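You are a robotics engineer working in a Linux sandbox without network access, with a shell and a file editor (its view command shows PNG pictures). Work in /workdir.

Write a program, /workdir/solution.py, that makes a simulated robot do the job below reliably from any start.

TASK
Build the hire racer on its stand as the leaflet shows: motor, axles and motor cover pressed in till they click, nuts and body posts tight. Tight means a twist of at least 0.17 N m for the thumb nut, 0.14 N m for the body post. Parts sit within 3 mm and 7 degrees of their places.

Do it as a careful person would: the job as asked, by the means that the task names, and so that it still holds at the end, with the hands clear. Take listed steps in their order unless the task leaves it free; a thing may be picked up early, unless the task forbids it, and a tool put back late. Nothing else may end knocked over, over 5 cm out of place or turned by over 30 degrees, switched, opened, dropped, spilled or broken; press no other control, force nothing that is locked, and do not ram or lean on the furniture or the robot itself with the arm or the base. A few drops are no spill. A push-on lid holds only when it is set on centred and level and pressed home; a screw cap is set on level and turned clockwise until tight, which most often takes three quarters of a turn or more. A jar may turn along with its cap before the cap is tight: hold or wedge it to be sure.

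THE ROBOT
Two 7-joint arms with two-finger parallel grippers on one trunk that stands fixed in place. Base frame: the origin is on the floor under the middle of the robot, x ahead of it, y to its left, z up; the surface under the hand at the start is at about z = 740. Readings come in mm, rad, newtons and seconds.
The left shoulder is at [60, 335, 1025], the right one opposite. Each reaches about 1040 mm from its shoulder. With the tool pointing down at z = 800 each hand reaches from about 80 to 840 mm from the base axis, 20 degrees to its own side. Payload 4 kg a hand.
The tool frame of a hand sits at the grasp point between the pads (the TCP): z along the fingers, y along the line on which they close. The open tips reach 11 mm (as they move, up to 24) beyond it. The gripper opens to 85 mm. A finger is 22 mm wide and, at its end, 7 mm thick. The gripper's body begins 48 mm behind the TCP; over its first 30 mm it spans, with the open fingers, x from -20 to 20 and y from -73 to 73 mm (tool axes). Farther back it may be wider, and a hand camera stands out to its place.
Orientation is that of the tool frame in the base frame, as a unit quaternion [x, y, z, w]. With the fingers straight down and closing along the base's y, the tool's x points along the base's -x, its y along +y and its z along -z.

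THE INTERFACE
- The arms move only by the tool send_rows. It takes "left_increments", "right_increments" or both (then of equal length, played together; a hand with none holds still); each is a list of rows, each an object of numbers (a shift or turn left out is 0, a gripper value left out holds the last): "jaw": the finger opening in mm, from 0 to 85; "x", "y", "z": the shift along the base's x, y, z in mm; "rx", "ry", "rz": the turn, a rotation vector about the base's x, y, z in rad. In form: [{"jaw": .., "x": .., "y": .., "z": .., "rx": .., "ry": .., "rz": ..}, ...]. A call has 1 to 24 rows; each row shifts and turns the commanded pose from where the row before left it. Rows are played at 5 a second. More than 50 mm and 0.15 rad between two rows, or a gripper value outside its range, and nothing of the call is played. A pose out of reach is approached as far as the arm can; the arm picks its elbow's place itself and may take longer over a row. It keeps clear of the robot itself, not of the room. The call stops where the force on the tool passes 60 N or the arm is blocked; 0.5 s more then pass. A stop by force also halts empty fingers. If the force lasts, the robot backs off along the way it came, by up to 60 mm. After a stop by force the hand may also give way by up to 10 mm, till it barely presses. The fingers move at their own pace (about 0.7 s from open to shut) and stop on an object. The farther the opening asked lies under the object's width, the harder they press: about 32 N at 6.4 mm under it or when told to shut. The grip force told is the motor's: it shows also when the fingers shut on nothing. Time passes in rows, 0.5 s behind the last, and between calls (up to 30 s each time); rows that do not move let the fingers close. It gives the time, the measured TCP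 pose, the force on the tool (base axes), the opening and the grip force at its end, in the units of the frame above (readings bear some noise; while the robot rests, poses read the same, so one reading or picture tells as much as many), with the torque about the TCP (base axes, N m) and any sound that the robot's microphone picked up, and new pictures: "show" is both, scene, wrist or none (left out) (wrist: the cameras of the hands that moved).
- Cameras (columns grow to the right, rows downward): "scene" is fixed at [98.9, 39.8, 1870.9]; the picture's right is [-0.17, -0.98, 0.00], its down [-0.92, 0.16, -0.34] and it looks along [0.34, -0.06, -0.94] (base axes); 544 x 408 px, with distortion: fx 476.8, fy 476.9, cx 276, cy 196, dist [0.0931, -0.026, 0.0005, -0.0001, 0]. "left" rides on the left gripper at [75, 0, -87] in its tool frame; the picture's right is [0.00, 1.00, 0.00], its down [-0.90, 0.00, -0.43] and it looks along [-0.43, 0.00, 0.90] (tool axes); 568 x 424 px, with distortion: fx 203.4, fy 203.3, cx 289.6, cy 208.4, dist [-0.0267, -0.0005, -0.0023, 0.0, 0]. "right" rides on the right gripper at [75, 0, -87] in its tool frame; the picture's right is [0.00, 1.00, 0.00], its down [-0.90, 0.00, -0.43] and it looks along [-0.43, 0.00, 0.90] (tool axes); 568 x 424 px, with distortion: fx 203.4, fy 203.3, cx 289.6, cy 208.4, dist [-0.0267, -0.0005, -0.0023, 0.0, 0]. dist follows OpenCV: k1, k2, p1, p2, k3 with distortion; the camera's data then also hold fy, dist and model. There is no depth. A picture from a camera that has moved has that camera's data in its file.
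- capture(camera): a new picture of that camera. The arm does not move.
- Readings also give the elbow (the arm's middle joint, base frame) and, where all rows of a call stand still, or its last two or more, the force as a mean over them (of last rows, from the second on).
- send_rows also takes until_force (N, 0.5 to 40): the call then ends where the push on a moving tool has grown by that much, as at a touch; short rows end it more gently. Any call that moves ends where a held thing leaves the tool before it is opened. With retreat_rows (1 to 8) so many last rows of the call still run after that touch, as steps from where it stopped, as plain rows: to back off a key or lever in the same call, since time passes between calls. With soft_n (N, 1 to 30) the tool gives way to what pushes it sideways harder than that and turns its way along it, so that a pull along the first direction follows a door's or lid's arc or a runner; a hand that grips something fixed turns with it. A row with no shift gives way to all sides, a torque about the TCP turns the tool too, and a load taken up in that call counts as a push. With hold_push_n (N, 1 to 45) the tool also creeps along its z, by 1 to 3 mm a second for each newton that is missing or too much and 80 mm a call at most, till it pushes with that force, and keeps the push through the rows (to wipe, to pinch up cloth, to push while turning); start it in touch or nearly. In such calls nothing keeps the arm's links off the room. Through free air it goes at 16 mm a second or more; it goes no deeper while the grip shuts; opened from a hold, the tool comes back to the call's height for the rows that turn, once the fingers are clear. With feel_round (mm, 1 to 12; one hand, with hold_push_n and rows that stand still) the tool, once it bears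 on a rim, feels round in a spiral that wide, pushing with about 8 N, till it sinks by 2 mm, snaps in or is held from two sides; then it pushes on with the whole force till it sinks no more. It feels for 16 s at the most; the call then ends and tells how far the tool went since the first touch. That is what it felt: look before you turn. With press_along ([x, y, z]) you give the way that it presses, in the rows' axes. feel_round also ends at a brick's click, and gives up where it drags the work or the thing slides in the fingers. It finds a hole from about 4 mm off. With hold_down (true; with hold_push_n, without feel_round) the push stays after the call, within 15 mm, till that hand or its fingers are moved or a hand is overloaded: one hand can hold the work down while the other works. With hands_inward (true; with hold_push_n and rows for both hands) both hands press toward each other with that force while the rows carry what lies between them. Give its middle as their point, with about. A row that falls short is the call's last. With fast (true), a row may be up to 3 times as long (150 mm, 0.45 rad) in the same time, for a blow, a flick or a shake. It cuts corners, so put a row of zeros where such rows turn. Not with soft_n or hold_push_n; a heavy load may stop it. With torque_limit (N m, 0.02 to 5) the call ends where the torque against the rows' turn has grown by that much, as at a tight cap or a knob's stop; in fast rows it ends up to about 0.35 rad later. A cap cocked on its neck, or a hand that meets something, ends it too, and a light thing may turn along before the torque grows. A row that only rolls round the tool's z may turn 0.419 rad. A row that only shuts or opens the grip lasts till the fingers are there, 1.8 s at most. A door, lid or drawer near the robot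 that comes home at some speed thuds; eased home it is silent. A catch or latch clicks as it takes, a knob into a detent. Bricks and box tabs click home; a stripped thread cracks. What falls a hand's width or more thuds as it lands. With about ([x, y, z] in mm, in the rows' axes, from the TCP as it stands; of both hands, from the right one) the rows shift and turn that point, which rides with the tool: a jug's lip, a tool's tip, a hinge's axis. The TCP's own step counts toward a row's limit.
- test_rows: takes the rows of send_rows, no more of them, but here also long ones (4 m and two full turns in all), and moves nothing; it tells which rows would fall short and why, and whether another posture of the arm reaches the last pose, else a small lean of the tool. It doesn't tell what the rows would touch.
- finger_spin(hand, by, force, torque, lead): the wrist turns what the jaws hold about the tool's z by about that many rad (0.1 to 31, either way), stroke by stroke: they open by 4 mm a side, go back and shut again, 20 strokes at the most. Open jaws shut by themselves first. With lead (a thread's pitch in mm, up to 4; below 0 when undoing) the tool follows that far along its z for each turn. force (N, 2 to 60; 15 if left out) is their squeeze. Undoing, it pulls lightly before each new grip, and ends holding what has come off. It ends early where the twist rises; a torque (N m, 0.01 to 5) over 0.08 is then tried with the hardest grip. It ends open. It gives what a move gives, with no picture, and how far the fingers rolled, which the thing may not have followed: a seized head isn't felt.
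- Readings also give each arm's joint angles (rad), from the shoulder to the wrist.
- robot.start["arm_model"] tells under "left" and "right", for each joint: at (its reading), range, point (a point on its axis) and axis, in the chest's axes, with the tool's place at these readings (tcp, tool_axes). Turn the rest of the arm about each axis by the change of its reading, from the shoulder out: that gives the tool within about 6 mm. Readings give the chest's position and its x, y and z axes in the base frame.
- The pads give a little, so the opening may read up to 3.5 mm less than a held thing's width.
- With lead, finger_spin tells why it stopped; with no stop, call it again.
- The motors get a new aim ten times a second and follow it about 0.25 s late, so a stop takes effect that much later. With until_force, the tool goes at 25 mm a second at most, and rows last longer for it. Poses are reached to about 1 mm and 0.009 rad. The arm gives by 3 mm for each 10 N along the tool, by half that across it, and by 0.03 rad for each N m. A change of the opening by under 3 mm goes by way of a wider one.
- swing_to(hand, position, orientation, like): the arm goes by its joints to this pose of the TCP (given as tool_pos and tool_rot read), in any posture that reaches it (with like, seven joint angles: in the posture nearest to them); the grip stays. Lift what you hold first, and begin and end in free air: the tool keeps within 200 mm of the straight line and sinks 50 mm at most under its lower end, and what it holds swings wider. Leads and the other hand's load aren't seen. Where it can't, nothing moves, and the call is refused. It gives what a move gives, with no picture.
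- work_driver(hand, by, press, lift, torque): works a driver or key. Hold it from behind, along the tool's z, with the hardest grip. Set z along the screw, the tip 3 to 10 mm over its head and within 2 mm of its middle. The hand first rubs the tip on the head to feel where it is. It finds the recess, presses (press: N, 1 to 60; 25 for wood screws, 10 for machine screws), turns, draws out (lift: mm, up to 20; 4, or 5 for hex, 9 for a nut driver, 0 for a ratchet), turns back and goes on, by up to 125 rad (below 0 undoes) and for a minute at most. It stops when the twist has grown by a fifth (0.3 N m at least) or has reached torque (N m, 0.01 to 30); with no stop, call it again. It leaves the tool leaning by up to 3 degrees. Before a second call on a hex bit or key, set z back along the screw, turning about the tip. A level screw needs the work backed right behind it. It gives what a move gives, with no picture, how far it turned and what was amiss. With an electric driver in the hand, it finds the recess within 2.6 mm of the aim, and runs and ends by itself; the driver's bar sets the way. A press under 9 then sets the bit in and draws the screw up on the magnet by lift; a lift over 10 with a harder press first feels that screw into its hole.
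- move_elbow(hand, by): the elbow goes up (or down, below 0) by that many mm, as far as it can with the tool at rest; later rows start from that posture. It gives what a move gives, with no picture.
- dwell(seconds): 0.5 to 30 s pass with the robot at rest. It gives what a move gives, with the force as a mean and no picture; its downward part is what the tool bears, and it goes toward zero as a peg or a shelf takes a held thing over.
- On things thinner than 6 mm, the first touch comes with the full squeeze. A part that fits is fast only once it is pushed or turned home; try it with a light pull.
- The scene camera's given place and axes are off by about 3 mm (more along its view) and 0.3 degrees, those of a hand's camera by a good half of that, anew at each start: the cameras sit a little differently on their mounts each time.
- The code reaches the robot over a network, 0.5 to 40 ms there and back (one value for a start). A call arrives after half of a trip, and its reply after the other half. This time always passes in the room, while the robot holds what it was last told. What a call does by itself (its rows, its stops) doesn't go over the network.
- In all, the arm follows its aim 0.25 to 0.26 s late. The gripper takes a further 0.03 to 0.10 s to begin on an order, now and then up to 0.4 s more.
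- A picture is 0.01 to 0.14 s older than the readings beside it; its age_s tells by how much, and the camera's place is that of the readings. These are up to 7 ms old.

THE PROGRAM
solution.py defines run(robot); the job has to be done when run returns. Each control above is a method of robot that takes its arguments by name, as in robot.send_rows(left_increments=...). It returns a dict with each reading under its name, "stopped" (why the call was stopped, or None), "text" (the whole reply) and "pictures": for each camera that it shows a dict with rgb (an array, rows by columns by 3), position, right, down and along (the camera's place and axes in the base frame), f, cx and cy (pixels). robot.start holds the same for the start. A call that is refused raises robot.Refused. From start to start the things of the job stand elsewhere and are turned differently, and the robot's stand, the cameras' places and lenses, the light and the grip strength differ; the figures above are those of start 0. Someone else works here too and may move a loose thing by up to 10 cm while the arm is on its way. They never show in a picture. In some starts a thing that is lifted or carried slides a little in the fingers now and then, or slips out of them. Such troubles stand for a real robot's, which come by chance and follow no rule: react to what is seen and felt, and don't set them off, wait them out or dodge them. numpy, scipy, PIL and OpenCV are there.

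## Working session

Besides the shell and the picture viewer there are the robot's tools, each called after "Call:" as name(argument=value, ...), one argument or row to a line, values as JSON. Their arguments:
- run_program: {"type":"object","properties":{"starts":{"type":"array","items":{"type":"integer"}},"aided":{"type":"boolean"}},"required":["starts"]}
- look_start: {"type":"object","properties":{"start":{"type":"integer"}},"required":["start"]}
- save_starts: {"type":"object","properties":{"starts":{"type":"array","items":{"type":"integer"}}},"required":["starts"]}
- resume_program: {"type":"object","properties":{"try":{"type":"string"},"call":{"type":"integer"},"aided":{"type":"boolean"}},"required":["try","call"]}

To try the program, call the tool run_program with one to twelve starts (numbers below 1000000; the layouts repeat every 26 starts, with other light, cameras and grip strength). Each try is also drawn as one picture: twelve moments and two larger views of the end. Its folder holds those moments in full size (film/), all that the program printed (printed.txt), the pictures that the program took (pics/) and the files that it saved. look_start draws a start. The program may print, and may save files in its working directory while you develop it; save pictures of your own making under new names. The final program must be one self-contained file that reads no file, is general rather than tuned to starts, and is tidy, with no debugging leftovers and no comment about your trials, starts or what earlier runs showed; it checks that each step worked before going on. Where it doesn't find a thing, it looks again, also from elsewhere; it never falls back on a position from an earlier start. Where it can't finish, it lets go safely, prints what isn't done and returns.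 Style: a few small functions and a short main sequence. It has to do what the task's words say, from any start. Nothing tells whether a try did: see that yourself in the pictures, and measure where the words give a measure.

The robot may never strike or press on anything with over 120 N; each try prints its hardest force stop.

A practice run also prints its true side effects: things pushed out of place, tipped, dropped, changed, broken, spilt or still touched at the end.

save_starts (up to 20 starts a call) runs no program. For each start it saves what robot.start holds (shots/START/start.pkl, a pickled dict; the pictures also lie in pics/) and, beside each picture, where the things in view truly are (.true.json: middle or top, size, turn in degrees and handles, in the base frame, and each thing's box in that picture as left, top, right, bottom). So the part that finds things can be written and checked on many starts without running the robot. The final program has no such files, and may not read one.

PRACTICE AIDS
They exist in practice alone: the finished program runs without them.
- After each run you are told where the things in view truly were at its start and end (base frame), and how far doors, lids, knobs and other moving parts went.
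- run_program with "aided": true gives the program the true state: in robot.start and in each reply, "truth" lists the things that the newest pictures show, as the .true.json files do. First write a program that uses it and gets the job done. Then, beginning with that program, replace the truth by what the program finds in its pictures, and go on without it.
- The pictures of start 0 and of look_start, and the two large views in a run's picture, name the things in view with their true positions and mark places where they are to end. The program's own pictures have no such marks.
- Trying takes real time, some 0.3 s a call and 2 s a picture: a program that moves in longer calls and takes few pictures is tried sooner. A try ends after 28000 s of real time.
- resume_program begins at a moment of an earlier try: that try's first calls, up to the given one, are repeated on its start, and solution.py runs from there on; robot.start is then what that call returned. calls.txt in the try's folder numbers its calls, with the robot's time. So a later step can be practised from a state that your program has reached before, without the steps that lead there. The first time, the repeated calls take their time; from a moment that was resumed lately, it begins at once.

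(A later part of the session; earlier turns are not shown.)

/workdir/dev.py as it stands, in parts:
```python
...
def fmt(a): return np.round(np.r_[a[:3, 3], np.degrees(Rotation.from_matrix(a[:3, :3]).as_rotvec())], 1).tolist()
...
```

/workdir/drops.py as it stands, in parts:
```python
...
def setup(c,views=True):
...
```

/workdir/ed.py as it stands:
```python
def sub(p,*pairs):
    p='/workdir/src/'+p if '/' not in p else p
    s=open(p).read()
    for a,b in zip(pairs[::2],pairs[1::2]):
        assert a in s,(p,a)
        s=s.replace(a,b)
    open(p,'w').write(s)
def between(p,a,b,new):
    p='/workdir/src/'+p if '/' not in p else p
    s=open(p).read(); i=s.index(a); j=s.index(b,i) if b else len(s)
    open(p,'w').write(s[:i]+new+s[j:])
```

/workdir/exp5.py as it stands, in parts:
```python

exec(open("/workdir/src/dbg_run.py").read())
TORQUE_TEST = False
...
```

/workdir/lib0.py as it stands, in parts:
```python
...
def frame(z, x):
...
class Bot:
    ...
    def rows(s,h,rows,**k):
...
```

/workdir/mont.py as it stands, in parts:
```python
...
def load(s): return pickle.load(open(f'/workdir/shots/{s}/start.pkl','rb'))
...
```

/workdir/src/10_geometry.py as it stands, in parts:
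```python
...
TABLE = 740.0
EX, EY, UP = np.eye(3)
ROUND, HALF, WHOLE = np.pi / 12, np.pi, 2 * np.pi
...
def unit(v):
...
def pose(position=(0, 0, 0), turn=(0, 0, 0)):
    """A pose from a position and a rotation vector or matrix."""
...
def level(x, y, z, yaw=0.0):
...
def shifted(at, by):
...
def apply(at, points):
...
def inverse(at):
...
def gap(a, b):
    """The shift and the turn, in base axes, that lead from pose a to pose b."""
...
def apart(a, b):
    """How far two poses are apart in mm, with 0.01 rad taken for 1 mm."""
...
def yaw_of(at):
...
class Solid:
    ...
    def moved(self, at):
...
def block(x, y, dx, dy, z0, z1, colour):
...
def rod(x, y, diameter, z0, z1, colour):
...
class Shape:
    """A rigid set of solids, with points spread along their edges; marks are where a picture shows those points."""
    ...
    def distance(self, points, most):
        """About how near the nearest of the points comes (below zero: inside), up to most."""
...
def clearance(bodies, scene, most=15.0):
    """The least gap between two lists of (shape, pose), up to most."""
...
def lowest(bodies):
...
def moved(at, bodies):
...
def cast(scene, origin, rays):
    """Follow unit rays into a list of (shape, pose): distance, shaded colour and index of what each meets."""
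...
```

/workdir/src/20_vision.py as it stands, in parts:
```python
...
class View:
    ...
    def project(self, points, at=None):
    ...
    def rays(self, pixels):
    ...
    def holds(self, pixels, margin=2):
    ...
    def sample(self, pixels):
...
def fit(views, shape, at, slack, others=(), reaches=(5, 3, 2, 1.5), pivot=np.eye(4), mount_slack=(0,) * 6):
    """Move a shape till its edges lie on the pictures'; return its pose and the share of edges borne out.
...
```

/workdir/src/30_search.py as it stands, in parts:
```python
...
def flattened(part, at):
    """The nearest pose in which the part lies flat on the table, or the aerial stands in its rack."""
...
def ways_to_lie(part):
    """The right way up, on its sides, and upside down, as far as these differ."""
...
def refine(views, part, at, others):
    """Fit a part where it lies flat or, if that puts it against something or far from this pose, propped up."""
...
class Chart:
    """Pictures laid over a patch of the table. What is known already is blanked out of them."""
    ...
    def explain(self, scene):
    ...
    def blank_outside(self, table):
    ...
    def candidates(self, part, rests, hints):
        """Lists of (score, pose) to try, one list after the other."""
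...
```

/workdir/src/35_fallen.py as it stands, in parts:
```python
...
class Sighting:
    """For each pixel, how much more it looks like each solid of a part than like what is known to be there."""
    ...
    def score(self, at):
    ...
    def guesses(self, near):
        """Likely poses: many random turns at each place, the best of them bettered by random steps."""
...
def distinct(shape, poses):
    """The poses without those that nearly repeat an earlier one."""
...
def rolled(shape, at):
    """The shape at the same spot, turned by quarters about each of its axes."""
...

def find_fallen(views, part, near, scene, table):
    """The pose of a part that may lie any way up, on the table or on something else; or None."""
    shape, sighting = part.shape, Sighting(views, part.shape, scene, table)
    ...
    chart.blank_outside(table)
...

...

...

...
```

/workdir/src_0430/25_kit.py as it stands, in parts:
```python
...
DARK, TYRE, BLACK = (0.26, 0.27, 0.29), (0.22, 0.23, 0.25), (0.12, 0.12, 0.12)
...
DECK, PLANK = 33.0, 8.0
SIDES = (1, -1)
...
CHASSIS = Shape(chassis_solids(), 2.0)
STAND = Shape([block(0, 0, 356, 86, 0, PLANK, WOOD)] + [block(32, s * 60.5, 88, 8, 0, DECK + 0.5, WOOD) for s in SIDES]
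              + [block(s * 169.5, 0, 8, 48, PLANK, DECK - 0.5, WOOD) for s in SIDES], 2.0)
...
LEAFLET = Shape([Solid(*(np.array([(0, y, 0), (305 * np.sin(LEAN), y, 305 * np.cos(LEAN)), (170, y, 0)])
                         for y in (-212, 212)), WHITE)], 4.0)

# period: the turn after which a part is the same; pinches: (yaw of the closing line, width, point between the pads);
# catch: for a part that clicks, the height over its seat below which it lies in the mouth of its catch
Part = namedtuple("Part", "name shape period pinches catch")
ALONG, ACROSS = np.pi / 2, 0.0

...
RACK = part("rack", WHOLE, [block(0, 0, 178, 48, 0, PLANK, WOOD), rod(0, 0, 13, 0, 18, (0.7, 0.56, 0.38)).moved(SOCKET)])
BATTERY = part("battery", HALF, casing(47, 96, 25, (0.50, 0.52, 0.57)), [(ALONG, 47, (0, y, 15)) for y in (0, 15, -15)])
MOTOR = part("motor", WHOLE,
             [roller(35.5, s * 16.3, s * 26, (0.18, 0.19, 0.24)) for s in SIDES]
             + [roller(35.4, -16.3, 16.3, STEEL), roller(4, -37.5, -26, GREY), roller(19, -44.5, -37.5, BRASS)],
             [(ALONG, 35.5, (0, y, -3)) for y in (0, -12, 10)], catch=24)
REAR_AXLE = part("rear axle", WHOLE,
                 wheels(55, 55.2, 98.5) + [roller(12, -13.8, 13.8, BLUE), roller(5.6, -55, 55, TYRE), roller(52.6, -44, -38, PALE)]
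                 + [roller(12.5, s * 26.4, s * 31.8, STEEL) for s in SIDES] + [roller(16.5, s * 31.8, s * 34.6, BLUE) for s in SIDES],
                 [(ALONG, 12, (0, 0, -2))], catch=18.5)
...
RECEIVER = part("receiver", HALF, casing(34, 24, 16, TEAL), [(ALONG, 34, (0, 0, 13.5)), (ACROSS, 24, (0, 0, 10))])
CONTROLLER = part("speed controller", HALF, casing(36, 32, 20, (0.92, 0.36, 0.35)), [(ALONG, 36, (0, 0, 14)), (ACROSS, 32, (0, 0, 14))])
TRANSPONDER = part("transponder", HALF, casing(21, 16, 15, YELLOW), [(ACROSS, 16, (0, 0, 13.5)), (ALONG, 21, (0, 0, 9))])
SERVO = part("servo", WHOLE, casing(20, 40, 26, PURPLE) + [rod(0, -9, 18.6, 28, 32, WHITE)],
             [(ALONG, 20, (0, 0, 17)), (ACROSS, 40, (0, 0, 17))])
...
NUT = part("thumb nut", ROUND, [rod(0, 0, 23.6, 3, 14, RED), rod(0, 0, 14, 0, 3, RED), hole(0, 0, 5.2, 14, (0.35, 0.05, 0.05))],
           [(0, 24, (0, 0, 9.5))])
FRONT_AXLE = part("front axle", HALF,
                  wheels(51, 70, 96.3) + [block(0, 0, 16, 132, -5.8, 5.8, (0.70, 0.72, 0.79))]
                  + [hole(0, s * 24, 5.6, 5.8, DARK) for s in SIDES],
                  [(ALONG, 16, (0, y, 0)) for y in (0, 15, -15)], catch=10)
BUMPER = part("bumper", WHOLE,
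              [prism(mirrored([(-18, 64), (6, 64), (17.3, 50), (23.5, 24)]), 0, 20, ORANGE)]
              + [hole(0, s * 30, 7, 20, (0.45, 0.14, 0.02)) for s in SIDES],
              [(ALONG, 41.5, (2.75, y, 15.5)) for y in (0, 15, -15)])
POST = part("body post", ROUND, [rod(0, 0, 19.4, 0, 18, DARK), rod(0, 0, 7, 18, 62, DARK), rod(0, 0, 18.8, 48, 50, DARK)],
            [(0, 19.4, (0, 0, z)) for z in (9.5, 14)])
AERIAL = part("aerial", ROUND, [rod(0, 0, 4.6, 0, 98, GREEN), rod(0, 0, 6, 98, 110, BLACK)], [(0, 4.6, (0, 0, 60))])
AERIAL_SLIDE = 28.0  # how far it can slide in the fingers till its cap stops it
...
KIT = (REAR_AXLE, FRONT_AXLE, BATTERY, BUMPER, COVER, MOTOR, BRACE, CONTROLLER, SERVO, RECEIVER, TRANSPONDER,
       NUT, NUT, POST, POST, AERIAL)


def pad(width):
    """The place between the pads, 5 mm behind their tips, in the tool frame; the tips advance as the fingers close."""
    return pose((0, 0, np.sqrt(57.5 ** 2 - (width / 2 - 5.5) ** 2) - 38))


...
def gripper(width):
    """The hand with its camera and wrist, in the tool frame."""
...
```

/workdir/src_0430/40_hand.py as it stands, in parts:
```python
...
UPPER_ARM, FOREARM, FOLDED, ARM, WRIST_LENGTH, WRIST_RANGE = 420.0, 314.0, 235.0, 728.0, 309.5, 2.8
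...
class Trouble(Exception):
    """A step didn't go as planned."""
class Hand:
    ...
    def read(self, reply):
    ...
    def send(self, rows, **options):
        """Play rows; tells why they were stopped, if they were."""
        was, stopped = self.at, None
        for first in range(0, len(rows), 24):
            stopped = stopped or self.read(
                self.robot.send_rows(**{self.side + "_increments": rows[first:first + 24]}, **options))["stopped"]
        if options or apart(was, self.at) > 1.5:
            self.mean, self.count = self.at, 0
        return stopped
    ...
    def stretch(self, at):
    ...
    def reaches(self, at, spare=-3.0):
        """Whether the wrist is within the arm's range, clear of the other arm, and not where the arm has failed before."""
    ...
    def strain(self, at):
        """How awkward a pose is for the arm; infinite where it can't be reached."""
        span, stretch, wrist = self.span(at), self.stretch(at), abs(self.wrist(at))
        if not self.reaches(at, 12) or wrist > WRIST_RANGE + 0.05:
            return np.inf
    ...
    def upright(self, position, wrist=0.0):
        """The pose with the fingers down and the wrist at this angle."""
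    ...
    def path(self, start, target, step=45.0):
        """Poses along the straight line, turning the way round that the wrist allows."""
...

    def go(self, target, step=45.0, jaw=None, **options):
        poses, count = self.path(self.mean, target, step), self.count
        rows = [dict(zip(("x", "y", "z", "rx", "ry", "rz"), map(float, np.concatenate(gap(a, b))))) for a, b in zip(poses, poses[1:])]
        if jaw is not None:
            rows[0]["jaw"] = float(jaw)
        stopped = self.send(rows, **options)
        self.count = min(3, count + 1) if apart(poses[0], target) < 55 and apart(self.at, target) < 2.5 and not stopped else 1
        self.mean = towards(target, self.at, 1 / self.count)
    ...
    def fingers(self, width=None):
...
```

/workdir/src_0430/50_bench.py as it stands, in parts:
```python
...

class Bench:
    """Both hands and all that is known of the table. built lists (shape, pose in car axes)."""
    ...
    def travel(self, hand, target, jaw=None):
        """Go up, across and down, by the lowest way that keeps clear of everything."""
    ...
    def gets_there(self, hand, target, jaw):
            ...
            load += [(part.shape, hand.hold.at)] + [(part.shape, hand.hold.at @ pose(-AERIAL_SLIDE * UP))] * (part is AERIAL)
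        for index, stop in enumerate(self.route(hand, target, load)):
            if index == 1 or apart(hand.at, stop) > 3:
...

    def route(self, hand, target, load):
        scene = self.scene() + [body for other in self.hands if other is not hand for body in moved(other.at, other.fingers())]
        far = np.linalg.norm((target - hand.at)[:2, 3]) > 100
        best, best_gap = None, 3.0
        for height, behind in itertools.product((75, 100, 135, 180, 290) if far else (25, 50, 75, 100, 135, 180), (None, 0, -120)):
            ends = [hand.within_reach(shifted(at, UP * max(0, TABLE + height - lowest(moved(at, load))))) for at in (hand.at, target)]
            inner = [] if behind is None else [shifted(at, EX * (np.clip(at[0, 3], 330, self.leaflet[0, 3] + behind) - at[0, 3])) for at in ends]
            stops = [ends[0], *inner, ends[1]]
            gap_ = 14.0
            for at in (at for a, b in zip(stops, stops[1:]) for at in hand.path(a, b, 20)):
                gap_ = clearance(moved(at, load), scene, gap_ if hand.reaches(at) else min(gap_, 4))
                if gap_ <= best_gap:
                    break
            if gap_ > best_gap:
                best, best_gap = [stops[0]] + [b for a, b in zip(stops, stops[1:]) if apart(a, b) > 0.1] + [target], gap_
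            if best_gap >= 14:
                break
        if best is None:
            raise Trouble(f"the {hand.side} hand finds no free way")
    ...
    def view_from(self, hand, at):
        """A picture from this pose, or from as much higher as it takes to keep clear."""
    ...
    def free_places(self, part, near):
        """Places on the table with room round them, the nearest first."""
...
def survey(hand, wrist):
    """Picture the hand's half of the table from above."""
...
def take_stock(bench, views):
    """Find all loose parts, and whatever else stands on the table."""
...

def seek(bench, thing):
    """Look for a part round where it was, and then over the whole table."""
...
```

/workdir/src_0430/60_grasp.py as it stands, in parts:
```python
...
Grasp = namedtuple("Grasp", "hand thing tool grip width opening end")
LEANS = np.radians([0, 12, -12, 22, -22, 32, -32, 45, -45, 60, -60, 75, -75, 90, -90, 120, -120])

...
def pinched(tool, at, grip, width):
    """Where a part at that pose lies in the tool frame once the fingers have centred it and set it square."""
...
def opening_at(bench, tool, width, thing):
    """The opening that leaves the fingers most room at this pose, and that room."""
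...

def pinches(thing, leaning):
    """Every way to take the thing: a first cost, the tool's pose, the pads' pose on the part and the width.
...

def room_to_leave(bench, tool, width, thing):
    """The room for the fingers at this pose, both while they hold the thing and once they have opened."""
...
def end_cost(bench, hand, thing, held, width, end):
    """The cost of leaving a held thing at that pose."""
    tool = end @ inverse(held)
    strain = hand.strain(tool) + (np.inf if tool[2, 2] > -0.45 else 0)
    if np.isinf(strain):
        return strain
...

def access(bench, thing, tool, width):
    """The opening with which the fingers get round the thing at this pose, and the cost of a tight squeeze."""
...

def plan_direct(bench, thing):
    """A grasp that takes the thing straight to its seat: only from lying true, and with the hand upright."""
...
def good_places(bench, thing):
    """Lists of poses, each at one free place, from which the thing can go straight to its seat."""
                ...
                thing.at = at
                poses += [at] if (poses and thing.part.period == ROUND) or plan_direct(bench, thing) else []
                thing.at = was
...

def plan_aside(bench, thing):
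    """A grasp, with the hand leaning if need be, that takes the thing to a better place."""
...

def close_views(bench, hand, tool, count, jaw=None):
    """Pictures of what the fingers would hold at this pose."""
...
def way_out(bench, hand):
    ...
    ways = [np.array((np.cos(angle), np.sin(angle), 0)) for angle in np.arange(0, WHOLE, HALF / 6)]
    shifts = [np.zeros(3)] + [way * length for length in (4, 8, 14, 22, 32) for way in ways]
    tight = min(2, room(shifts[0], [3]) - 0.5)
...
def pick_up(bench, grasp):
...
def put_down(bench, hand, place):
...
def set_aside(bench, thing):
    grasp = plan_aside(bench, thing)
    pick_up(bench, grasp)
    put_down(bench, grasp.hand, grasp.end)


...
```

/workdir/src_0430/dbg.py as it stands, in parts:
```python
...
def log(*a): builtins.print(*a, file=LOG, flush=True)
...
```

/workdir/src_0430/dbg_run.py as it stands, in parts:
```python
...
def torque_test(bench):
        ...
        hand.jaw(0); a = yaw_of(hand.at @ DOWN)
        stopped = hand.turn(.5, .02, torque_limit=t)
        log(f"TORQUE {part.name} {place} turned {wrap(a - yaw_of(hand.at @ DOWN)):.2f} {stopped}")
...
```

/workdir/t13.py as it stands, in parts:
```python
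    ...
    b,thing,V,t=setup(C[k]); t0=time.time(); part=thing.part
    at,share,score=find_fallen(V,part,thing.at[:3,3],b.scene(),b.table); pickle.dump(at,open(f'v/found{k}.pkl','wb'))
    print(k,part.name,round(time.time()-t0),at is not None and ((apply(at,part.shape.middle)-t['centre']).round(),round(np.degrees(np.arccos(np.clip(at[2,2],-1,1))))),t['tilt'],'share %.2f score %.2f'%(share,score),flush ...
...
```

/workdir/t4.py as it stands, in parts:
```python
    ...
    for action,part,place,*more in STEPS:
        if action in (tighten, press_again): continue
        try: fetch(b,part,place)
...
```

```bash
cd /workdir && export OMP_NUM_THREADS=1 && python3 - <<'E'
from ed import *
# ---- kit: closing lines as vectors
sub('25_kit.py','pinches: (yaw of the closing line, width, point between the pads);','pinches: (closing line, width, point between the pads);',
'ALONG, ACROSS = np.pi / 2, 0.0','ALONG, ACROSS = EX, EY','[(0, 24, (0, 0, 9.5))]','[(ACROSS, 24, (0, 0, 9.5))]','[(0, 19.4, (0, 0, z))','[(ACROSS, 19.4, (0, 0, z))','[(0, 4.6, (0, 0, 60))]','[(ACROSS, 4.6, (0, 0, 60))]',
'[(ALONG, 16, (0, y, 0)) for y in (0, 15, -15)], catch=10)','[(ALONG, 16, (0, y, 0)) for y in (0, 15, -15)] + [(UP, 11.6, (0, 0, 0))], catch=10)',
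'''

def pad(width):''','''LABELLED = (BATTERY, CONTROLLER, SERVO, RECEIVER, TRANSPONDER)


def pad(width):''')
sub('25_kit.py','NUT, NUT, POST, POST, AERIAL)\nLABELLED','NUT, NUT, POST, POST, AERIAL)\nLABELLED')
# ---- fallen
between('35_fallen.py','def find_fallen(',None,'''def righted(part, at):
    """For a part without a top and a bottom, the most upright pose that looks the same."""
    turn = EY * np.arctan2(at[2, 0], at[2, 2]) * (part in (MOTOR, REAR_AXLE)) + EX * HALF * (part in (FRONT_AXLE, BUMPER) and at[2, 2] < 0)
    return at @ pose(part.shape.middle, turn) @ pose(-part.shape.middle)


def label_shown(views, part, at):
    """Above 1 where the pictures show print on the top of a box at this pose, and far below where they show it bare."""
    corner = part.shape.solids[1].high.max(0)
    grid = np.c_[np.mgrid[-1:1:21j, -1:1:21j].reshape(2, -1).T, np.ones(441)]
    points, contrasts = apply(at, grid * (corner - (3, 3, 0))), []
    for view in views:
        pixels = view.project(points)
        hidden = not view.holds(pixels).all() or np.isfinite(cast(view.cover, view.at[:3, 3], view.rays(pixels))[0]).any()
        if unit(view.at[:3, 3] - points.mean(0)) @ at[:3, 2] > 0.35 and not hidden:
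            shade = np.log(view.sample(pixels[None])[0].mean(1) + 10)
            contrasts.append(np.std(shade - grid @ np.linalg.lstsq(grid, shade, rcond=None)[0]))
    return np.clip(np.median(contrasts or 0.06) / 0.08, 0.35, 1.3)


def find_fallen(views, part, near, scene, table):
    """The pose of a part that may lie any way up, on the table or on something else; or None. The leaflet heads the scene."""
    shape, sighting = part.shape, Sighting(views, part.shape, scene, table)
    chart = Chart(views, near[:2, 3] - 260, near[:2, 3] + 260)
    chart.blank_outside(table)
    chart.explain(scene[:1])

    def merit(found):
        at, share = found
        sunk = -clearance([(shape, at)], scene[1:], min(0, lowest([(shape, at)]) - TABLE))
        way_up = label_shown(views, part, at) if part in LABELLED else 1.15 if righted(part, at)[2, 2] > 0.7 else 1
        return max(0, share - 0.02 * sunk) ** 2 * sighting.score(at) * way_up

    def fitted(starts):
        return [fit(views, shape, at, (6, 6, 6, 0.25, 0.25, 0.25), scene, (7, 5, 3, 2, 1.5), pose(shape.middle)) for at in starts]

    rests = ways_to_lie(part) + [shifted(ways_to_lie(part)[0], UP * (DECK + 7))]
    lying = [at for guesses in chart.candidates(part, rests, [near]) for _, at in guesses]
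    found = fitted(distinct(shape, sighting.guesses(near[:3, 3]))[:8] + sorted(lying, key=sighting.score)[-8:])
    for _ in range(2):
        found += fitted(rolled(shape, max(found, key=merit)[0]))
    at, share = max((refine(views, part, righted(part, at), scene) for at, _ in sorted(found, key=merit)[-8:]), key=merit)
    return at if share > 0.35 and sighting.score(at) > 0.1 else None
''')
# ---- hand
sub('40_hand.py','''        was, stopped = self.at, None
        for first in range(0, len(rows), 24):
            stopped = stopped or self.read(
                self.robot.send_rows(**{self.side + "_increments": rows[first:first + 24]}, **options))["stopped"]
''','''        was = self.at
        stopped = self.read(self.robot.send_rows(**{self.side + "_increments": rows}, **options))["stopped"]
''','''    def go(self, target, step=45.0, jaw=None, **options):
        poses, count = self.path(self.mean, target, step), self.count
''','''    def go(self, target, step=45.0, jaw=None, onward=(), **options):
        """Go straight to the target, and from there through the poses of onward, one a row."""
        poses, count = [*self.path(self.mean, target, step), *onward], self.count
''','''        stopped = self.send(rows, **options)
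        self.count =''','''        for first in range(0, len(rows), 24):
            stopped, target = self.send(rows[first:first + 24], **options), poses[:first + 25][-1]
            if stopped or apart(self.at, target) > 20:
                break
        self.count =''',
'if not self.reaches(at, 12) or wrist > WRIST_RANGE + 0.05:','if not self.reaches(at, 12) or wrist > WRIST_RANGE + 0.05 or at[2, 2] > -0.45:')
sub('dbg_run.py','hand.turn(.5, .02','hand.turn(.46, .02')
# ---- bench
between('50_bench.py','        for index, stop in enumerate(self.route(','    def route(','''        scene = self.scene() + [body for other in self.hands if other is not hand for body in moved(other.at, other.fingers())]
        far = np.linalg.norm((target - hand.at)[:2, 3]) > 100
        stops = self.route(hand, target, load, scene, (75, 100, 135, 180, 290) if far else (25, 50, 75, 100, 135, 180))
        legs = [[stop] for stop in stops]
        if hand.hold and far and len(stops) > 1:
            poses = lowered(hand, stops, target, load, scene)
            legs = [poses[:1], poses[1:]]
        for index, leg in enumerate(legs + [[target]]):
            if index == 1 or apart(hand.at, leg[-1]) > 3:
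                stopped = hand.go(leg[0], jaw=jaw if index == 1 else None, onward=leg[1:])
                if stopped:
                    raise Trouble(f"the {hand.side} hand didn't get through: {stopped}")
                if apart(hand.at, leg[-1]) > 20:
                    return False
        return True

''')
sub('50_bench.py','''    def route(self, hand, target, load):
        scene = self.scene() + [body for other in self.hands if other is not hand for body in moved(other.at, other.fingers())]
        far = np.linalg.norm((target - hand.at)[:2, 3]) > 100
        best, best_gap = None, 3.0
        for height, behind in itertools.product((75, 100, 135, 180, 290) if far else (25, 50, 75, 100, 135, 180), (None, 0, -120)):
''','''    def route(self, hand, target, load, scene, heights):
        """The corners of a level way from above the hand to above the target, if need be in front of the leaflet."""
        best, best_gap = None, 3.0
        for height, behind in itertools.product(heights, (None, 0, -120)):
''',' if apart(a, b) > 0.1] + [target], gap_',' if apart(a, b) > 0.1], gap_',
'''class Bench:''','''def lowered(hand, stops, target, load, scene):
    """The way through the stops in short steps, as low as there is room: what slips from the fingers hasn't far to fall."""
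    def floor(at):
        below = shifted(at, -10 * UP)
        free = lowest(moved(below, load)) > TABLE + 28 and hand.reaches(below) and clearance(moved(below, load), scene, 16) >= 16
        return floor(below) if free else at[2, 3]

    poses = stops[:1] + [at for a, b in zip(stops, stops[1:]) for at in hand.path(a, b, 20)[1:]]
    floors, index = np.array([floor(at) for at in poses]), np.arange(len(poses))
    floors[[0, -1]] = np.maximum(floors[[0, -1]], (hand.at[2, 3], target[2, 3]))
    floors = np.max(floors - 20 * np.maximum(0, np.abs(index - index[:, None]) - 1), 1)
    return [shifted(at, UP * min(0, z - at[2, 3])) for at, z in zip(poses, floors)]


class Bench:''')
between('50_bench.py','def seek(',None,'''def look_round(bench, thing):
    """Find a part round where it was: from high up, and then from close by, to see which way up it lies."""
    views, thing.sure = [], False
    for wrists in ((-2, 0, 2), (2.3, 0.8, -0.8, -2.3)):
        x, y, z = apply(thing.at, thing.part.shape.middle)
        hand = min(bench.hands, key=lambda hand: hand.stretch(hand.upright((x, y, z))) - 100 * (hand is bench.hand))
        bench.travel(hand, hand.at, jaw=85)
        point, back = ((x, y, z + 50), 15) if views else ((x, y, TABLE + 170), 0)
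        views += [bench.view_from(hand, hand.upright(point, wrist) @ pose(back * EX)) for wrist in wrists]
        at = find_fallen(views, thing.part, thing.at, bench.scene(thing), bench.table)
        if at is None:
            break
        thing.at, thing.sure = at, True


def seek(bench, thing):
    """Look for a part round where it was, and then over the whole table."""
    if thing.at is not None:
        look_round(bench, thing)
    for wrist in (0.0, 2.7):
        if not thing.sure:
            bench.travel(bench.hand, bench.hand.home, jaw=85)
            take_stock(bench, [view for hand in bench.hands for view in survey(hand, wrist)])
            if thing.sure:
                look_round(bench, thing)
    if not thing.sure:
        raise Trouble(f"the {thing.part.name} wasn't found")
''')
# ---- grasp
sub('60_grasp.py','LEANS = np.radians([0, 12, -12, 22, -22, 32, -32, 45, -45, 60, -60, 75, -75, 90, -90, 120, -120])','LEANS = np.radians([0, 12, -12, 22, -22, 30, -30, 38, -38, 45, -45, 58, -58])')
between('60_grasp.py','def pinches(','def room_to_leave(','''def spare_pinches(part, at):
    """For a part that doesn't stand upright: across its whole size along each axis, above its middle."""
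    size = part.shape.high - part.shape.low
    point = np.clip(25 * at[2, :3], *np.outer((-1, 1), np.maximum(size / 2 - 7, 0)))
    return [(closing, size @ closing, part.shape.middle + point * (1 - closing)) for closing in np.eye(3)
            if size @ closing < 73 and at[2, 2] < 0.9 and part is not AERIAL]


def pinches(thing, leaning):
    """Every way to take the thing: a first cost, the tool's pose, the pads' pose on the part and the width.

    A leaning hand may also swerve: sideways on a round part, and by rolling on any other.
    The finger tips keep off the table, but they have to touch it for an aerial that lies there.
    """
    part = thing.part
    floor, most_sunk = (TABLE - 0.5, 10) if part is AERIAL else (TABLE + 2, 5)
    for rank, (closing, width, point) in enumerate(part.pinches + spare_pinches(part, thing.at)):
        yaws = np.arange(0, HALF, ROUND) if part.period == ROUND and not closing[2] else [0]
        for line in (sign * (thing.at @ pose(turn=UP * yaw))[:3, :3] @ closing for sign in SIDES for yaw in yaws):
            if abs(line[2]) > 0.72:
                continue
            down = unit(line * line[2] - UP)
            steepest = pose(apply(thing.at, point), np.c_[np.cross(line, down), line, down])
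            for lean, swerve in itertools.product(LEANS, (0, 0.15, -0.15, 0.27, -0.27)) if leaning else [(0, 0)]:
                pads = steepest @ pose(turn=EY * lean)
                tool = pads @ (pose(EX * 22 * swerve) if part.period == ROUND else pose(turn=EX * swerve)) @ inverse(pad(width))
                sunk = floor - lowest(moved(tool, [(gripper(round(width)), np.eye(4))]))
                if sunk < most_sunk:
                    cost = 1.5 * rank + 6 * np.arccos(min(1, -tool[2, 2])) + 20 * abs(swerve) + 10 * max(0, abs(line[2]) - 0.3)
                    yield cost, shifted(tool, UP * max(0, sunk)), inverse(thing.at) @ pads, width


''')
sub('60_grasp.py','''    strain = hand.strain(tool) + (np.inf if tool[2, 2] > -0.45 else 0)
''','''    strain = hand.strain(tool)
''','''def access(bench, thing, tool, width):''','''def holds_well(part, held, width):
    """Whether the pads, and nothing else of the fingers, meet a part that lies so in the tool frame."""
    pads = Shape([block(0, 0, 19, width + 1, -14, 4, BLACK)], 2.0)
    return (clearance([(gripper(round(width + 3)), np.eye(4))], [(part.shape, held)], 1) >= 0
            and part.shape.distance(apply(inverse(held) @ pad(width), pads.corners), 3) < 3)


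def access(bench, thing, tool, width):''')
E
```

```text
(no output)
```

```bash
cd /workdir && export OMP_NUM_THREADS=1 && python3 - <<'E'
from ed import *
between('60_grasp.py','def holds_well(','def plan_direct(','''def holds_well(part, held, width):
    """Whether both pads, and nothing else of the fingers, meet a part that lies so in the tool frame."""
    x, z = np.mgrid[-10:11:2, -14:5:2].reshape(2, -1)
    pads = [apply(inverse(held) @ pad(width), np.c_[x, np.full(len(x), side * (width / 2 - 1.8)), z]) for side in SIDES]
    return (all(part.shape.distance(points, 1) < 0 for points in pads)
            and clearance([(gripper(round(width + 3)), np.eye(4))], [(part.shape, held)], 1) >= 0)


def access(bench, thing, tool, grip, width):
    """The opening with which the fingers get round the thing at this pose, and the cost of a tight squeeze."""
    if not holds_well(thing.part, pinched(tool, thing.at, grip, width), width):
        return width, np.inf
    opening, room = opening_at(bench, tool, width, thing)
    fingers = [(gripper(round(opening)), np.eye(4))]
    free = (room >= 1 and all(bench.room(moved(tool @ pose((0, 0, -back)), fingers), thing, 1) >= 1 for back in (15, 30, 50))
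            and bench.room(moved(tool, [(gripper(round(width)), np.eye(4))]), thing, 1) > -0.5
            and clearance(moved(tool, fingers), [(thing.part.shape, thing.at)], 0.5) >= 0)
    return opening, 1.5 * max(0, 5 - room) if free else np.inf


def plan_grasp(bench, thing, choices, leaning=False):
    """The easiest grasp from which the same hand can leave the thing at a pose from one of these lists, or None."""
    ways = list(pinches(thing, leaning))
    options = sorted(((way[0] + hand.strain(way[1]) + 2 * (hand is not bench.hand), index, hand)
                      for index, way in enumerate(ways) for hand in bench.hands), key=lambda option: option[0])
    access_to = functools.cache(lambda index: access(bench, thing, *ways[index][1:]))
    best, best_cost = None, np.inf
    for ends in itertools.takewhile(lambda _: best is None, choices):
        for cost, index, hand in itertools.takewhile(lambda option: option[0] < best_cost, options):
            _, tool, grip, width = ways[index]
            held = pinched(tool, thing.at, grip, width)
            reached = sorted((end for end in ends if end[2, :3] @ held[2, :3] < -0.45 and np.isfinite(hand.strain(end @ inverse(held)))),
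                             key=lambda end: abs(hand.wrist(end @ inverse(held)) - hand.wrist(tool)))
            opening, squeeze = access_to(index) if reached else (width, np.inf)
            for end in itertools.takewhile(lambda _: cost + squeeze < best_cost, reached[:6]):
                total = cost + squeeze + end_cost(bench, hand, thing, held, width, end)
                if total < best_cost - 0.5:
                    best, best_cost = Grasp(hand, thing, tool, grip, width, opening, end), total
    return best


''')
between('60_grasp.py','def plan_aside(','def close_views(','''def halfway_places(bench, thing):
    """Lists of poses, each at one free place: first those from which the thing tips onto its foot, then with it on a side."""
    def rights_itself(at):
        corners = apply(at, shape.corners)
        return (corners[corners[:, 2].argmin()] - corners.mean(0))[:2] @ unit(at[:2, 2]) > 3

    shape, scene = thing.part.shape, bench.scene(thing)
    tipped = [pose(turn=axis * np.radians(angle)) for axis in (EX, -EX, EY, -EY) for angle in (45, 75)]
    spots = (spot for spot in bench.free_places(thing.part, [thing.at, bench.car])
             if clearance([(Shape([rod(0, 0, 2 * shape.radius + 50, 0, 30, BLACK)], 4.0), level(*spot[:2, 3], TABLE))], scene, 1) > 0)
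    spots = list(itertools.islice(spots, 0, 40, 5))
    for rests in (list(filter(rights_itself, tipped)), ways_to_lie(thing.part)[1:-1] * (thing.at[2, 2] < -0.3)):
        rests = [shifted(at, UP * (TABLE - lowest([(shape, at)])) - apply(at, shape.middle) * (1, 1, 0)) for at in rests]
        for spot in spots:
            yield [level(*spot[:2, 3], 0, yaw) @ rest for rest in rests for yaw in np.arange(0, WHOLE, HALF / 4)]


def plan_aside(bench, thing):
    """A grasp, with the hand leaning if need be, that takes the thing to a better place or turns it more upright."""
    places = itertools.chain(itertools.islice(good_places(bench, thing), 0, 30, 3), halfway_places(bench, thing))
    grasp = plan_grasp(bench, thing, places, leaning=True)
    if grasp:
        return grasp
    seek(bench, thing)
    raise Trouble(f"there is no way to take the {thing.part.name}")


''')
sub('60_grasp.py','''    grasp = plan_aside(bench, thing)
    pick_up(bench, grasp)
    put_down(bench, grasp.hand, grasp.end)
''','''    """Move a thing to a better place; one that was lying over has to be looked at afresh."""
    grasp, upright = plan_aside(bench, thing), thing.at[2, 2] > 0.9
    pick_up(bench, grasp)
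    put_down(bench, grasp.hand, grasp.end)
    if not upright:
        seek(bench, thing)
''','for length in (4, 8, 14, 22, 32) for way','for length in (4, 8, 14, 22, 32, 45, 60) for way')
E
sed -i 's/at,share,score=find_fallen(V,part,thing.at\[:3,3\],b.scene(),b.table)/at=find_fallen(V,part,thing.at,b.scene(),b.table); share=score=0/' t13.py
sed -i 's/(tighten, press_again)/(tighten,)/' t3.py t4.py pl.py
(python3 t13.py a $(seq 0 26) > v/o1.txt 2>&1 & python3 t13.py b $(seq 27 53) > v/o2.txt 2>&1; wait); cat v/o1.txt v/o2.txt | sed 's/array//; s/share.*//' | paste - - | column -t -s$'\t'
```

```text
bash: column: command not found
```

```bash
cd /workdir && cat v/o1.txt v/o2.txt | sed 's/array//; s/share.*//; s/[][(),]//g; s/\. */ /g; s/-0/0/g' | paste -d'|' - - -; export OMP_NUM_THREADS=1; cat > t16.py <<'E'
# planner on the drop cases
from drops import *
C=pickle.load(open('v/drops.pkl','rb'))
import dev
def nseek(b,t): pass
dev.seek=nseek
def tilt(at): return round(np.degrees(np.arccos(np.clip(at[2,2],-1,1))))
for k in map(int,sys.argv[1:]):
    b,thing,V,t=setup(C[k],False); at=pickle.load(open(f'v/found{k}.pkl','rb'))
    if at is None: continue
    for h in b.hands: h.at=h.home; h.roll=0
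    thing.at,thing.sure=at,True; out=[]; t0=time.time()
    for i in range(4):
        g=plan_direct(b,thing)
        if g: out.append(f'direct lean {180-tilt(g.tool)}/{180-tilt(g.end@inverse(pinched(g.tool,thing.at,g.grip,g.width)))}'); break
        try: g=plan_aside(b,thing)
        except Trouble: out.append('NOWAY'); break
        held=pinched(g.tool,thing.at,g.grip,g.width)
        out.append(f"{g.hand.side[0]} w{g.width:.0f}+{g.opening-g.width:.0f} lean {180-tilt(g.tool)}/{180-tilt(g.end@inverse(held))} tilt {tilt(thing.at)}->{tilt(g.end)}")
        thing.at=g.end if not 20<tilt(g.end)<80 else flattened(thing.part,level(*g.end[:3,3],yaw_of(g.end)))
    if len(out)>1 or 'lean 0/0' not in out[0]: print(k,thing.part.name,round(time.time()-t0),'; '.join(out),flush=True)
E
(python3 t16.py $(seq 0 26) > v/o1.txt 2>&1 & python3 t16.py $(seq 27 53) > v/o2.txt 2>&1; wait); cat v/o1.txt v/o2.txt
```

```text
0 battery 7 0 0 0 90 90 |1 motor 7 0 0 0 0 96 |2 battery brace 7 0 0 0 0 0 
3 motor cover 7 0 0 0 13 12 |4 receiver 5  0 -1 0 0 0 |5 speed controller 6 0 0 0 0 0 
6 servo 6  1 -1 0 90 90 |7 battery brace 8 0 1 0 180 180 |8 body post 5 0 0 0 90 92 
9 aerial 5 -1 2 -1 90 89 |10 battery 7  0 -1 0 90 90 |11 motor 9  0 0 0 0 175 
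12 body post 7 -1 0 0 71 72 |13 motor cover 7 0 0 0 0 0 |14 receiver 7 0 0 -2 22 20 
15 speed controller 5  0 -1 0 90 90 |16 transponder 5 0 1 0 11 0 |17 servo 7 False 90 
18 battery brace 10  0 0 -2 28 27 |19 thumb nut 4 0 1 0 0 0 |20 thumb nut 4 0 0 0 180 180 
21 front axle 14 0 1 0 16 17 |22 bumper 6 0 0 -1 45 44 |23 body post 5 0 1 0 0 0 
24 aerial 5 -2 1 0 71 70 |25 battery 9 -1 0 -1 2 0 |26 motor 10  0 0 -1 55 64 
27 motor cover 8 0 0 0 180 180 |28 receiver 6  0 0 0 180 180 |29 battery 9  0 0 -1 6 6 
30 transponder 5 0 1 0 90 90 |31 servo 9  1 0 -1 57 54 |32 battery brace 8  1 0 0 0 0 
33 thumb nut 4 1 0 0 0 0 |34 thumb nut 4 0 1 0 0 0 |35 servo 6 0 0 0 0 0 
36 bumper 6  0 0 0 0 0 |37 body post 5 0 0 0 0 0 |38 body post 5  0 1 0 90 92 
39 aerial 6 0 1 0 90 90 |40 battery 7 0 -1 0 0 0 |41 motor 12  1 -1 -1 27 37 
42 motor cover 6  0 0 0 0 0 |43 motor cover 7  0 0 0 0 0 |44 receiver 5  0 0 0 0 0 
45 speed controller 5  0 0 0 0 0 |46 transponder 6  0 -1 0 4 5 |47 servo 6  1 -1 0 0 0 
48 battery brace 7  1 0 0 0 0 |49 thumb nut 4 1 0 0 0 0 |50 thumb nut 4  0 0 0 180 180 
51 front axle 11 0 0 0 21 22 |52 bumper 6  1 -1 0 0 0 |53 aerial 5 0 0 0 90 90 
Traceback (most recent call last):
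  File "/workdir/t16.py", line 16, in <module>
    try: g=plan_aside(b,thing)
           ~~~~~~~~~~^^^^^^^^^
  File "/workdir/src/60_grasp.py", line 164, in plan_aside
    grasp = plan_grasp(bench, thing, places, leaning=True)
  File "/workdir/src/60_grasp.py", line 106, in plan_grasp
    for ends in itertools.takewhile(lambda _: best is None, choices):
                ~~~~~~~~~~~~~~~~~~~^^^^^^^^^^^^^^^^^^^^^^^^^^^^^^^^^
  File "/workdir/src/60_grasp.py", line 155, in halfway_places
    for rests in (list(filter(rights_itself, tipped)), ways_to_lie(thing.part)[1:-1] * (thing.at[2, 2] < -0.3)):
                                                       ~~~~~~~~~~~~~~~~~~~~~~~~~~~~~~^~~~~~~~~~~~~~~~~~~~~~~~~
TypeError: can't multiply sequence by non-int of type 'numpy.bool'
Traceback (most recent call last):
  File "/workdir/t16.py", line 16, in <module>
    try: g=plan_aside(b,thing)
           ~~~~~~~~~~^^^^^^^^^
  File "/workdir/src/60_grasp.py", line 164, in plan_aside
    grasp = plan_grasp(bench, thing, places, leaning=True)
  File "/workdir/src/60_grasp.py", line 106, in plan_grasp
    for ends in itertools.takewhile(lambda _: best is None, choices):
                ~~~~~~~~~~~~~~~~~~~^^^^^^^^^^^^^^^^^^^^^^^^^^^^^^^^^
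  File "/workdir/src/60_grasp.py", line 155, in halfway_places
    for rests in (list(filter(rights_itself, tipped)), ways_to_lie(thing.part)[1:-1] * (thing.at[2, 2] < -0.3)):
                                                       ~~~~~~~~~~~~~~~~~~~~~~~~~~~~~~^~~~~~~~~~~~~~~~~~~~~~~~~
TypeError: can't multiply sequence by non-int of type 'numpy.bool'
```

```bash
cd /workdir && export OMP_NUM_THREADS=1 && python3 - <<'E'
from ed import *
sub('60_grasp.py','ways_to_lie(thing.part)[1:-1] * (thing.at[2, 2] < -0.3)):','ways_to_lie(thing.part)[1:-1] if thing.at[2, 2] < -0.3 else []):')
E
(python3 t16.py $(seq 0 26) > v/o1.txt 2>&1 & python3 t16.py $(seq 27 53) > v/o2.txt 2>&1; wait); cat v/o1.txt v/o2.txt
```

```text
0 battery 7 l w24+16 lean 0/45 tilt 90->45; direct lean 0/0
1 motor 1 r w36+11 lean 12/12 tilt 0->0; direct lean 0/0
3 motor cover 1 r w16+11 lean 15/3 tilt 13->0; direct lean 0/0
6 servo 4 NOWAY
7 battery brace 16 r w18+16 lean 30/60 tilt 180->90; r w18+16 lean 0/15 tilt 90->75; direct lean 0/0
8 body post 9 NOWAY
9 aerial 15 NOWAY
10 battery 6 l w24+16 lean 0/45 tilt 90->45; direct lean 0/0
11 motor 2 l w36+16 lean 12/12 tilt 0->0; direct lean 0/0
12 body post 5 r w19+16 lean 23/49 tilt 71->0; direct lean 0/0
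14 receiver 1 r w34+16 lean 2/22 tilt 22->0; direct lean 0/0
15 speed controller 1 l w36+16 lean 31/60 tilt 90->0; direct lean 0/0
16 transponder 1 l w16+16 lean 10/4 tilt 11->0; direct lean 0/0
18 battery brace 2 l w46+16 lean 28/1 tilt 28->0; direct lean 0/0
20 thumb nut 22 NOWAY
21 front axle 3 r w16+11 lean 5/15 tilt 16->0; direct lean 0/0
22 bumper 1 l w42+11 lean 37/0 tilt 45->0; direct lean 0/0
24 aerial 1 direct lean 29/57
25 battery 2 r w47+16 lean 2/1 tilt 2->0; direct lean 0/0
26 motor 2 r w36+16 lean 22/33 tilt 55->0; direct lean 0/0
27 motor cover 5 NOWAY
28 receiver 11 l w24+16 lean 30/60 tilt 180->90; l w24+16 lean 46/45 tilt 90->0; direct lean 0/0
29 battery 2 l w47+16 lean 12/17 tilt 6->0; direct lean 0/0
30 transponder 17 NOWAY
31 servo 1 r w20+16 lean 12/45 tilt 57->0; direct lean 0/0
37 body post 2 r w19+16 lean 0/0 tilt 0->0; direct lean 0/0
38 body post 10 l w19+16 lean 47/45 tilt 90->0; direct lean 0/0
39 aerial 17 NOWAY
40 battery 2 l w47+16 lean 12/12 tilt 0->0; direct lean 0/0
41 motor 2 r w36+16 lean 2/27 tilt 27->0; direct lean 0/0
46 transponder 17 NOWAY
50 thumb nut 23 NOWAY
51 front axle 4 r w16+16 lean 21/0 tilt 21->0; direct lean 0/0
53 aerial 17 NOWAY
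```

```bash
cd /workdir && export OMP_NUM_THREADS=1 && cat > t17.py <<'E'
from drops import *
import collections
C=pickle.load(open('v/drops.pkl','rb'))
def tilt(at): return round(np.degrees(np.arccos(np.clip(at[2,2],-1,1))))
def who(b,bodies,but=None,most=1):
    out=['table'] if lowest(bodies)-TABLE+2<most else []
    for sh,at in b.scene(but):
        if clearance(bodies,[(sh,at)],most)<most: out.append(next((p.name for p in KIT+(RACK,) if p.shape is sh),'stand' if sh is STAND else 'leaflet' if sh is LEAFLET else 'chassis' if sh is CHASSIS else 'stranger'))
    return ','.join(out)
for k in map(int,sys.argv[1:]):
    b,thing,V,t=setup(C[k],False); at=pickle.load(open(f'v/found{k}.pkl','rb'))
    for h in b.hands: h.at=h.home; h.roll=0
    thing.at,thing.sure=at,True; cnt=collections.Counter(); ok=[]
    for cost,tool,grip,width in pinches(thing,True):
        held=pinched(tool,at,grip,width); rel=round(np.degrees(np.arccos(-held[2,2]))/10)*10
        if not holds_well(thing.part,held,width): cnt['hold']+=1
        elif not any(np.isfinite(h.strain(tool)) for h in b.hands): cnt['reach']+=1
        elif np.isinf(access(b,thing,tool,grip,width)[1]): cnt['acc:'+who(b,moved(tool,[(gripper(round(width+4.4)),np.eye(4))]),thing)]+=1
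        else: ok.append((round(width),180-tilt(tool),rel))
    print(k,thing.part.name,fmt(at),'car',fmt(b.car)[:2],'leaflet',fmt(b.leaflet)[:2],dict(cnt.most_common(7)),'\n   OK(w,lean,rel):',sorted(set(ok),key=lambda o:o[2])[:14],flush=True)
E
python3 t17.py 6 8 9 39 53 20 50 27 30 46
```

```text
6 servo [611.3, 236.3, 750.0, 112.7, -26.2, 112.7] car [619.9, -49.5] leaflet [771.6, -29.9] {'acc:battery': 97, 'reach': 75, 'acc:chassis,battery': 11, 'acc:stand,chassis,battery': 5, 'acc:chassis': 1} 
   OK(w,lean,rel): [(40, 27, 70), (40, 22, 70), (40, 24, 70), (40, 15, 80), (40, 19, 80), (40, 12, 80), (32, 47, 90), (40, 15, 90), (32, 58, 90), (32, 38, 90), (32, 27, 90), (32, 31, 90), (32, 0, 90), (32, 22, 90)]
8 body post [764.5, -279.1, 749.8, -103.7, 38.4, 103.7] car [619.9, -49.5] leaflet [771.6, -29.9] {'hold': 433, 'reach': 363, 'acc:aerial': 101, 'acc:thumb nut,aerial': 62, 'acc:rear axle,aerial': 44, 'acc:rear axle': 35, 'acc:chassis,motor,rear axle,motor cover': 32} 
   OK(w,lean,rel): [(19, 26, 70), (19, 19, 80), (20, 19, 80)]
9 aerial [695.3, -97.7, 776.0, -61.8, -68.1, -37.9] car [619.9, -49.5] leaflet [771.6, -29.9] {'acc:stand,chassis,receiver': 343, 'reach': 198, 'acc:stand,chassis,motor,rear axle,motor cover,receiver': 44, 'acc:stand,chassis,rear axle,receiver': 34, 'acc:stand,chassis,receiver,speed controller': 32, 'acc:stand,chassis,receiver,speed controller,transponder': 31, 'acc:stand,chassis,motor,motor cover,receiver': 18} 
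   OK(w,lean,rel): []
39 aerial [649.1, -98.5, 743.2, -66.5, -71.0, -65.8] car [569.6, 50.3] leaflet [757.2, 21.6] {'reach': 154, 'acc:table,chassis': 75, 'acc:chassis': 54, 'acc:table,chassis,battery brace,thumb nut': 44, 'acc:table': 29, 'acc:chassis,battery brace,thumb nut': 25, 'acc:table,chassis,battery brace,thumb nut,battery': 24} 
   OK(w,lean,rel): []
53 aerial [673.6, -168.2, 743.2, 7.1, -123.8, -123.6] car [570.7, -50.4] leaflet [787.1, -101.8] {'reach': 178, 'acc:table,chassis,battery,battery brace,thumb nut': 48, 'acc:table,chassis,battery,motor cover,battery brace,thumb nut': 47, 'acc:chassis,battery brace,thumb nut': 47, 'acc:table,chassis,battery,motor cover': 27, 'acc:table': 26, 'acc:table,chassis,motor cover': 23} 
   OK(w,lean,rel): [(5, 12, 100), (5, 22, 110), (5, 30, 120), (5, 38, 130), (5, 45, 140)]
20 thumb nut [708.9, -161.1, 754.0, -75.9, 163.2, -0.0] car [520.0, 50.1] leaflet [718.8, 109.8] {'reach': 884, 'acc:aerial': 247, 'acc:leaflet': 153, 'acc:rear axle,aerial': 137, 'acc:body post': 52, 'acc:leaflet,aerial': 48, 'acc:': 27} 
   OK(w,lean,rel): [(24, 58, 120), (24, 45, 130), (24, 38, 140), (24, 30, 150), (24, 22, 160), (24, 12, 170), (24, 0, 180)]
50 thumb nut [656.1, -280.3, 754.0, 85.2, 158.6, -0.0] car [569.3, -50.6] leaflet [787.1, -101.8] {'reach': 522, 'acc:aerial': 472, 'acc:motor,aerial': 371, 'acc:motor': 191, 'acc:chassis,motor cover': 101, 'acc:stand,chassis,motor cover': 35, 'acc:body post': 27} 
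   OK(w,lean,rel): [(24, 30, 150), (24, 22, 160), (24, 12, 170), (24, 0, 180)]
27 motor cover [695.1, -120.6, 756.0, 179.5, 13.9, 0.0] car [569.9, 50.1] leaflet [757.2, 21.6] {'hold': 40, 'acc:leaflet': 17, 'reach': 16, 'acc:leaflet,body post': 4, 'acc:leaflet,body post,aerial': 4, 'acc:stand,chassis,body post': 3, 'acc:chassis,body post': 2} 
   OK(w,lean,rel): [(71, 22, 160), (71, 12, 170)]
30 transponder [464.5, 112.3, 748.0, 28.3, 111.3, 111.3] car [569.6, 49.6] leaflet [757.2, 21.6] {'acc:front axle': 66, 'acc:battery brace': 26, 'acc:stand,chassis': 18, 'acc:stand,chassis,battery brace': 13, 'acc:stand,battery brace': 4, 'reach': 4, 'acc:chassis,receiver,front axle': 3} 
   OK(w,lean,rel): [(14, 19, 90), (14, 31, 90), (21, 15, 100), (21, 12, 100), (21, 24, 110)]
46 transponder [623.7, -7.7, 773.8, -3.5, -2.2, 101.1] car [569.9, -49.9] leaflet [787.1, -101.8] {'acc:chassis,receiver': 114, 'reach': 46, 'acc:stand,chassis,receiver': 40, 'acc:chassis': 13, 'acc:stand,chassis': 13, 'acc:receiver': 12, 'acc:chassis,motor cover,receiver': 5} 
   OK(w,lean,rel): []
```

```bash
cd /workdir && export OMP_NUM_THREADS=1 && python3 - <<'E'
from ed import *
between('35_fallen.py','def righted(','def label_shown(','''def righted(part, at):
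    """Of all the poses in which the part looks the same, the one that is nearest to its first way to lie."""
    if part in (MOTOR, REAR_AXLE):
        turn = EY * np.arctan2(at[2, 0], at[2, 2])
    elif part.period == ROUND:
        turn = UP * np.arctan2(-at[2, 1], -at[2, 0])
    else:
        turn = EX * HALF * (part in (FRONT_AXLE, BUMPER) and at[2, 2] < 0)
    return at @ pose(part.shape.middle, turn) @ pose(-part.shape.middle)


''')
between('60_grasp.py','def spare_pinches(','def pinches(','''def spare_pinches(part, at):
    """For a part that doesn't stand upright: across its whole size along each axis, above its middle."""
    if at[2, 2] > 0.9:
        return []
    if part is AERIAL:
        return [(ACROSS, 4.6, (0, 0, z)) for z in (85, 35, 12)]
    size = part.shape.high - part.shape.low
    point = np.clip(25 * at[2, :3], *np.outer((-1, 1), np.maximum(size / 2 - 7, 0)))
    return [(line, size @ line, part.shape.middle + point * (1 - line)) for line in np.eye(3) if size @ line < 73]


''')
sub('60_grasp.py','if (poses and thing.part.period == ROUND) or plan_direct','if (poses and thing.part in (NUT, POST)) or plan_direct')
between('60_grasp.py','def halfway_places(','def plan_aside(','''def halfway_places(bench, thing):
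    """Lists of poses, each out in the open: so that the thing tips onto its foot, else on a side, else turned as it is."""
    def rights_itself(at):
        corners = apply(at, shape.corners)
        return (corners[corners[:, 2].argmin()] - corners.mean(0))[:2] @ unit(at[:2, 2]) > 3

    def crowding(spot):
        return np.linalg.norm(gap(spot, bench.car)[0]) / 8 - clearance([(NUT.shape, spot)], scene, 130)

    part, shape, scene = thing.part, thing.part.shape, bench.scene(thing)
    spots = sorted((spot for spot in bench.free_places(NUT, []) if apart(spot, pose(thing.at[:3, 3])) > 60), key=crowding)[:60:8]
    tipped = [pose(turn=axis * np.radians(angle)) for axis in (EX, -EX, EY, -EY) for angle in (45, 75)]
    on_side = ways_to_lie(part)[1:-1] if thing.at[2, 2] < -0.3 else []
    if part.period == ROUND:
        on_side = [at @ pose(turn=UP * roll) for at in on_side for roll in np.arange(0, WHOLE, HALF / 4)]
    for rests in (list(filter(rights_itself, tipped)), on_side, [flattened(part, thing.at)]):
        rests = [shifted(at, UP * (TABLE - lowest([(shape, at)])) - apply(at, shape.middle) * (1, 1, 0)) for at in rests]
        for spot in spots:
            poses = [level(*spot[:2, 3], 0, yaw) @ rest for rest in rests for yaw in np.arange(0, WHOLE, HALF / 4)]
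            yield [at for at in poses if clearance([(shape, at)], scene, 25) >= 25]


''')
E
sed -i 's/thing.at,thing.sure=at,True; out/thing.at,thing.sure=righted(thing.part,at),True; out/; s/range(4)/range(5)/' t16.py
(python3 t16.py 0 6 7 8 9 10 20 27 > v/o1.txt 2>&1 & python3 t16.py 28 30 39 46 50 53 38 > v/o2.txt 2>&1; wait); cat v/o1.txt v/o2.txt
```

```text
0 battery 7 l w24+16 lean 0/45 tilt 90->45; direct lean 0/0
6 servo 5 l w32+16 lean 30/30 tilt 90->90; r w40+16 lean 30/60 tilt 90->0; direct lean 0/0
7 battery brace 16 r w18+16 lean 30/60 tilt 180->90; r w18+16 lean 0/15 tilt 90->75; direct lean 0/0
8 body post 12 r w19+16 lean 26/26 tilt 90->90; r w19+16 lean 38/52 tilt 90->0; direct lean 0/0
9 aerial 153 NOWAY
10 battery 6 l w24+16 lean 0/45 tilt 90->45; direct lean 0/0
20 thumb nut 32 r w24+16 lean 30/60 tilt 180->90; r w24+16 lean 30/60 tilt 90->0; direct lean 0/0
27 motor cover 12 l w71+16 lean 22/22 tilt 180->180; l w71+16 lean 58/47 tilt 180->75; direct lean 0/0
28 receiver 11 l w24+16 lean 30/60 tilt 180->90; l w24+16 lean 58/32 tilt 90->0; direct lean 0/0
30 transponder 20 l w21+11 lean 12/12 tilt 90->90; l w21+16 lean 38/52 tilt 90->0; direct lean 0/0
39 aerial 142 NOWAY
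46 transponder 22 NOWAY
50 thumb nut 35 r w24+16 lean 30/60 tilt 180->90; l w24+16 lean 30/60 tilt 90->0; direct lean 0/0
53 aerial 34 r w5+16 lean 12/12 tilt 90->90; direct lean 30/60
38 body post 12 l w19+16 lean 47/45 tilt 90->0; direct lean 0/0
```

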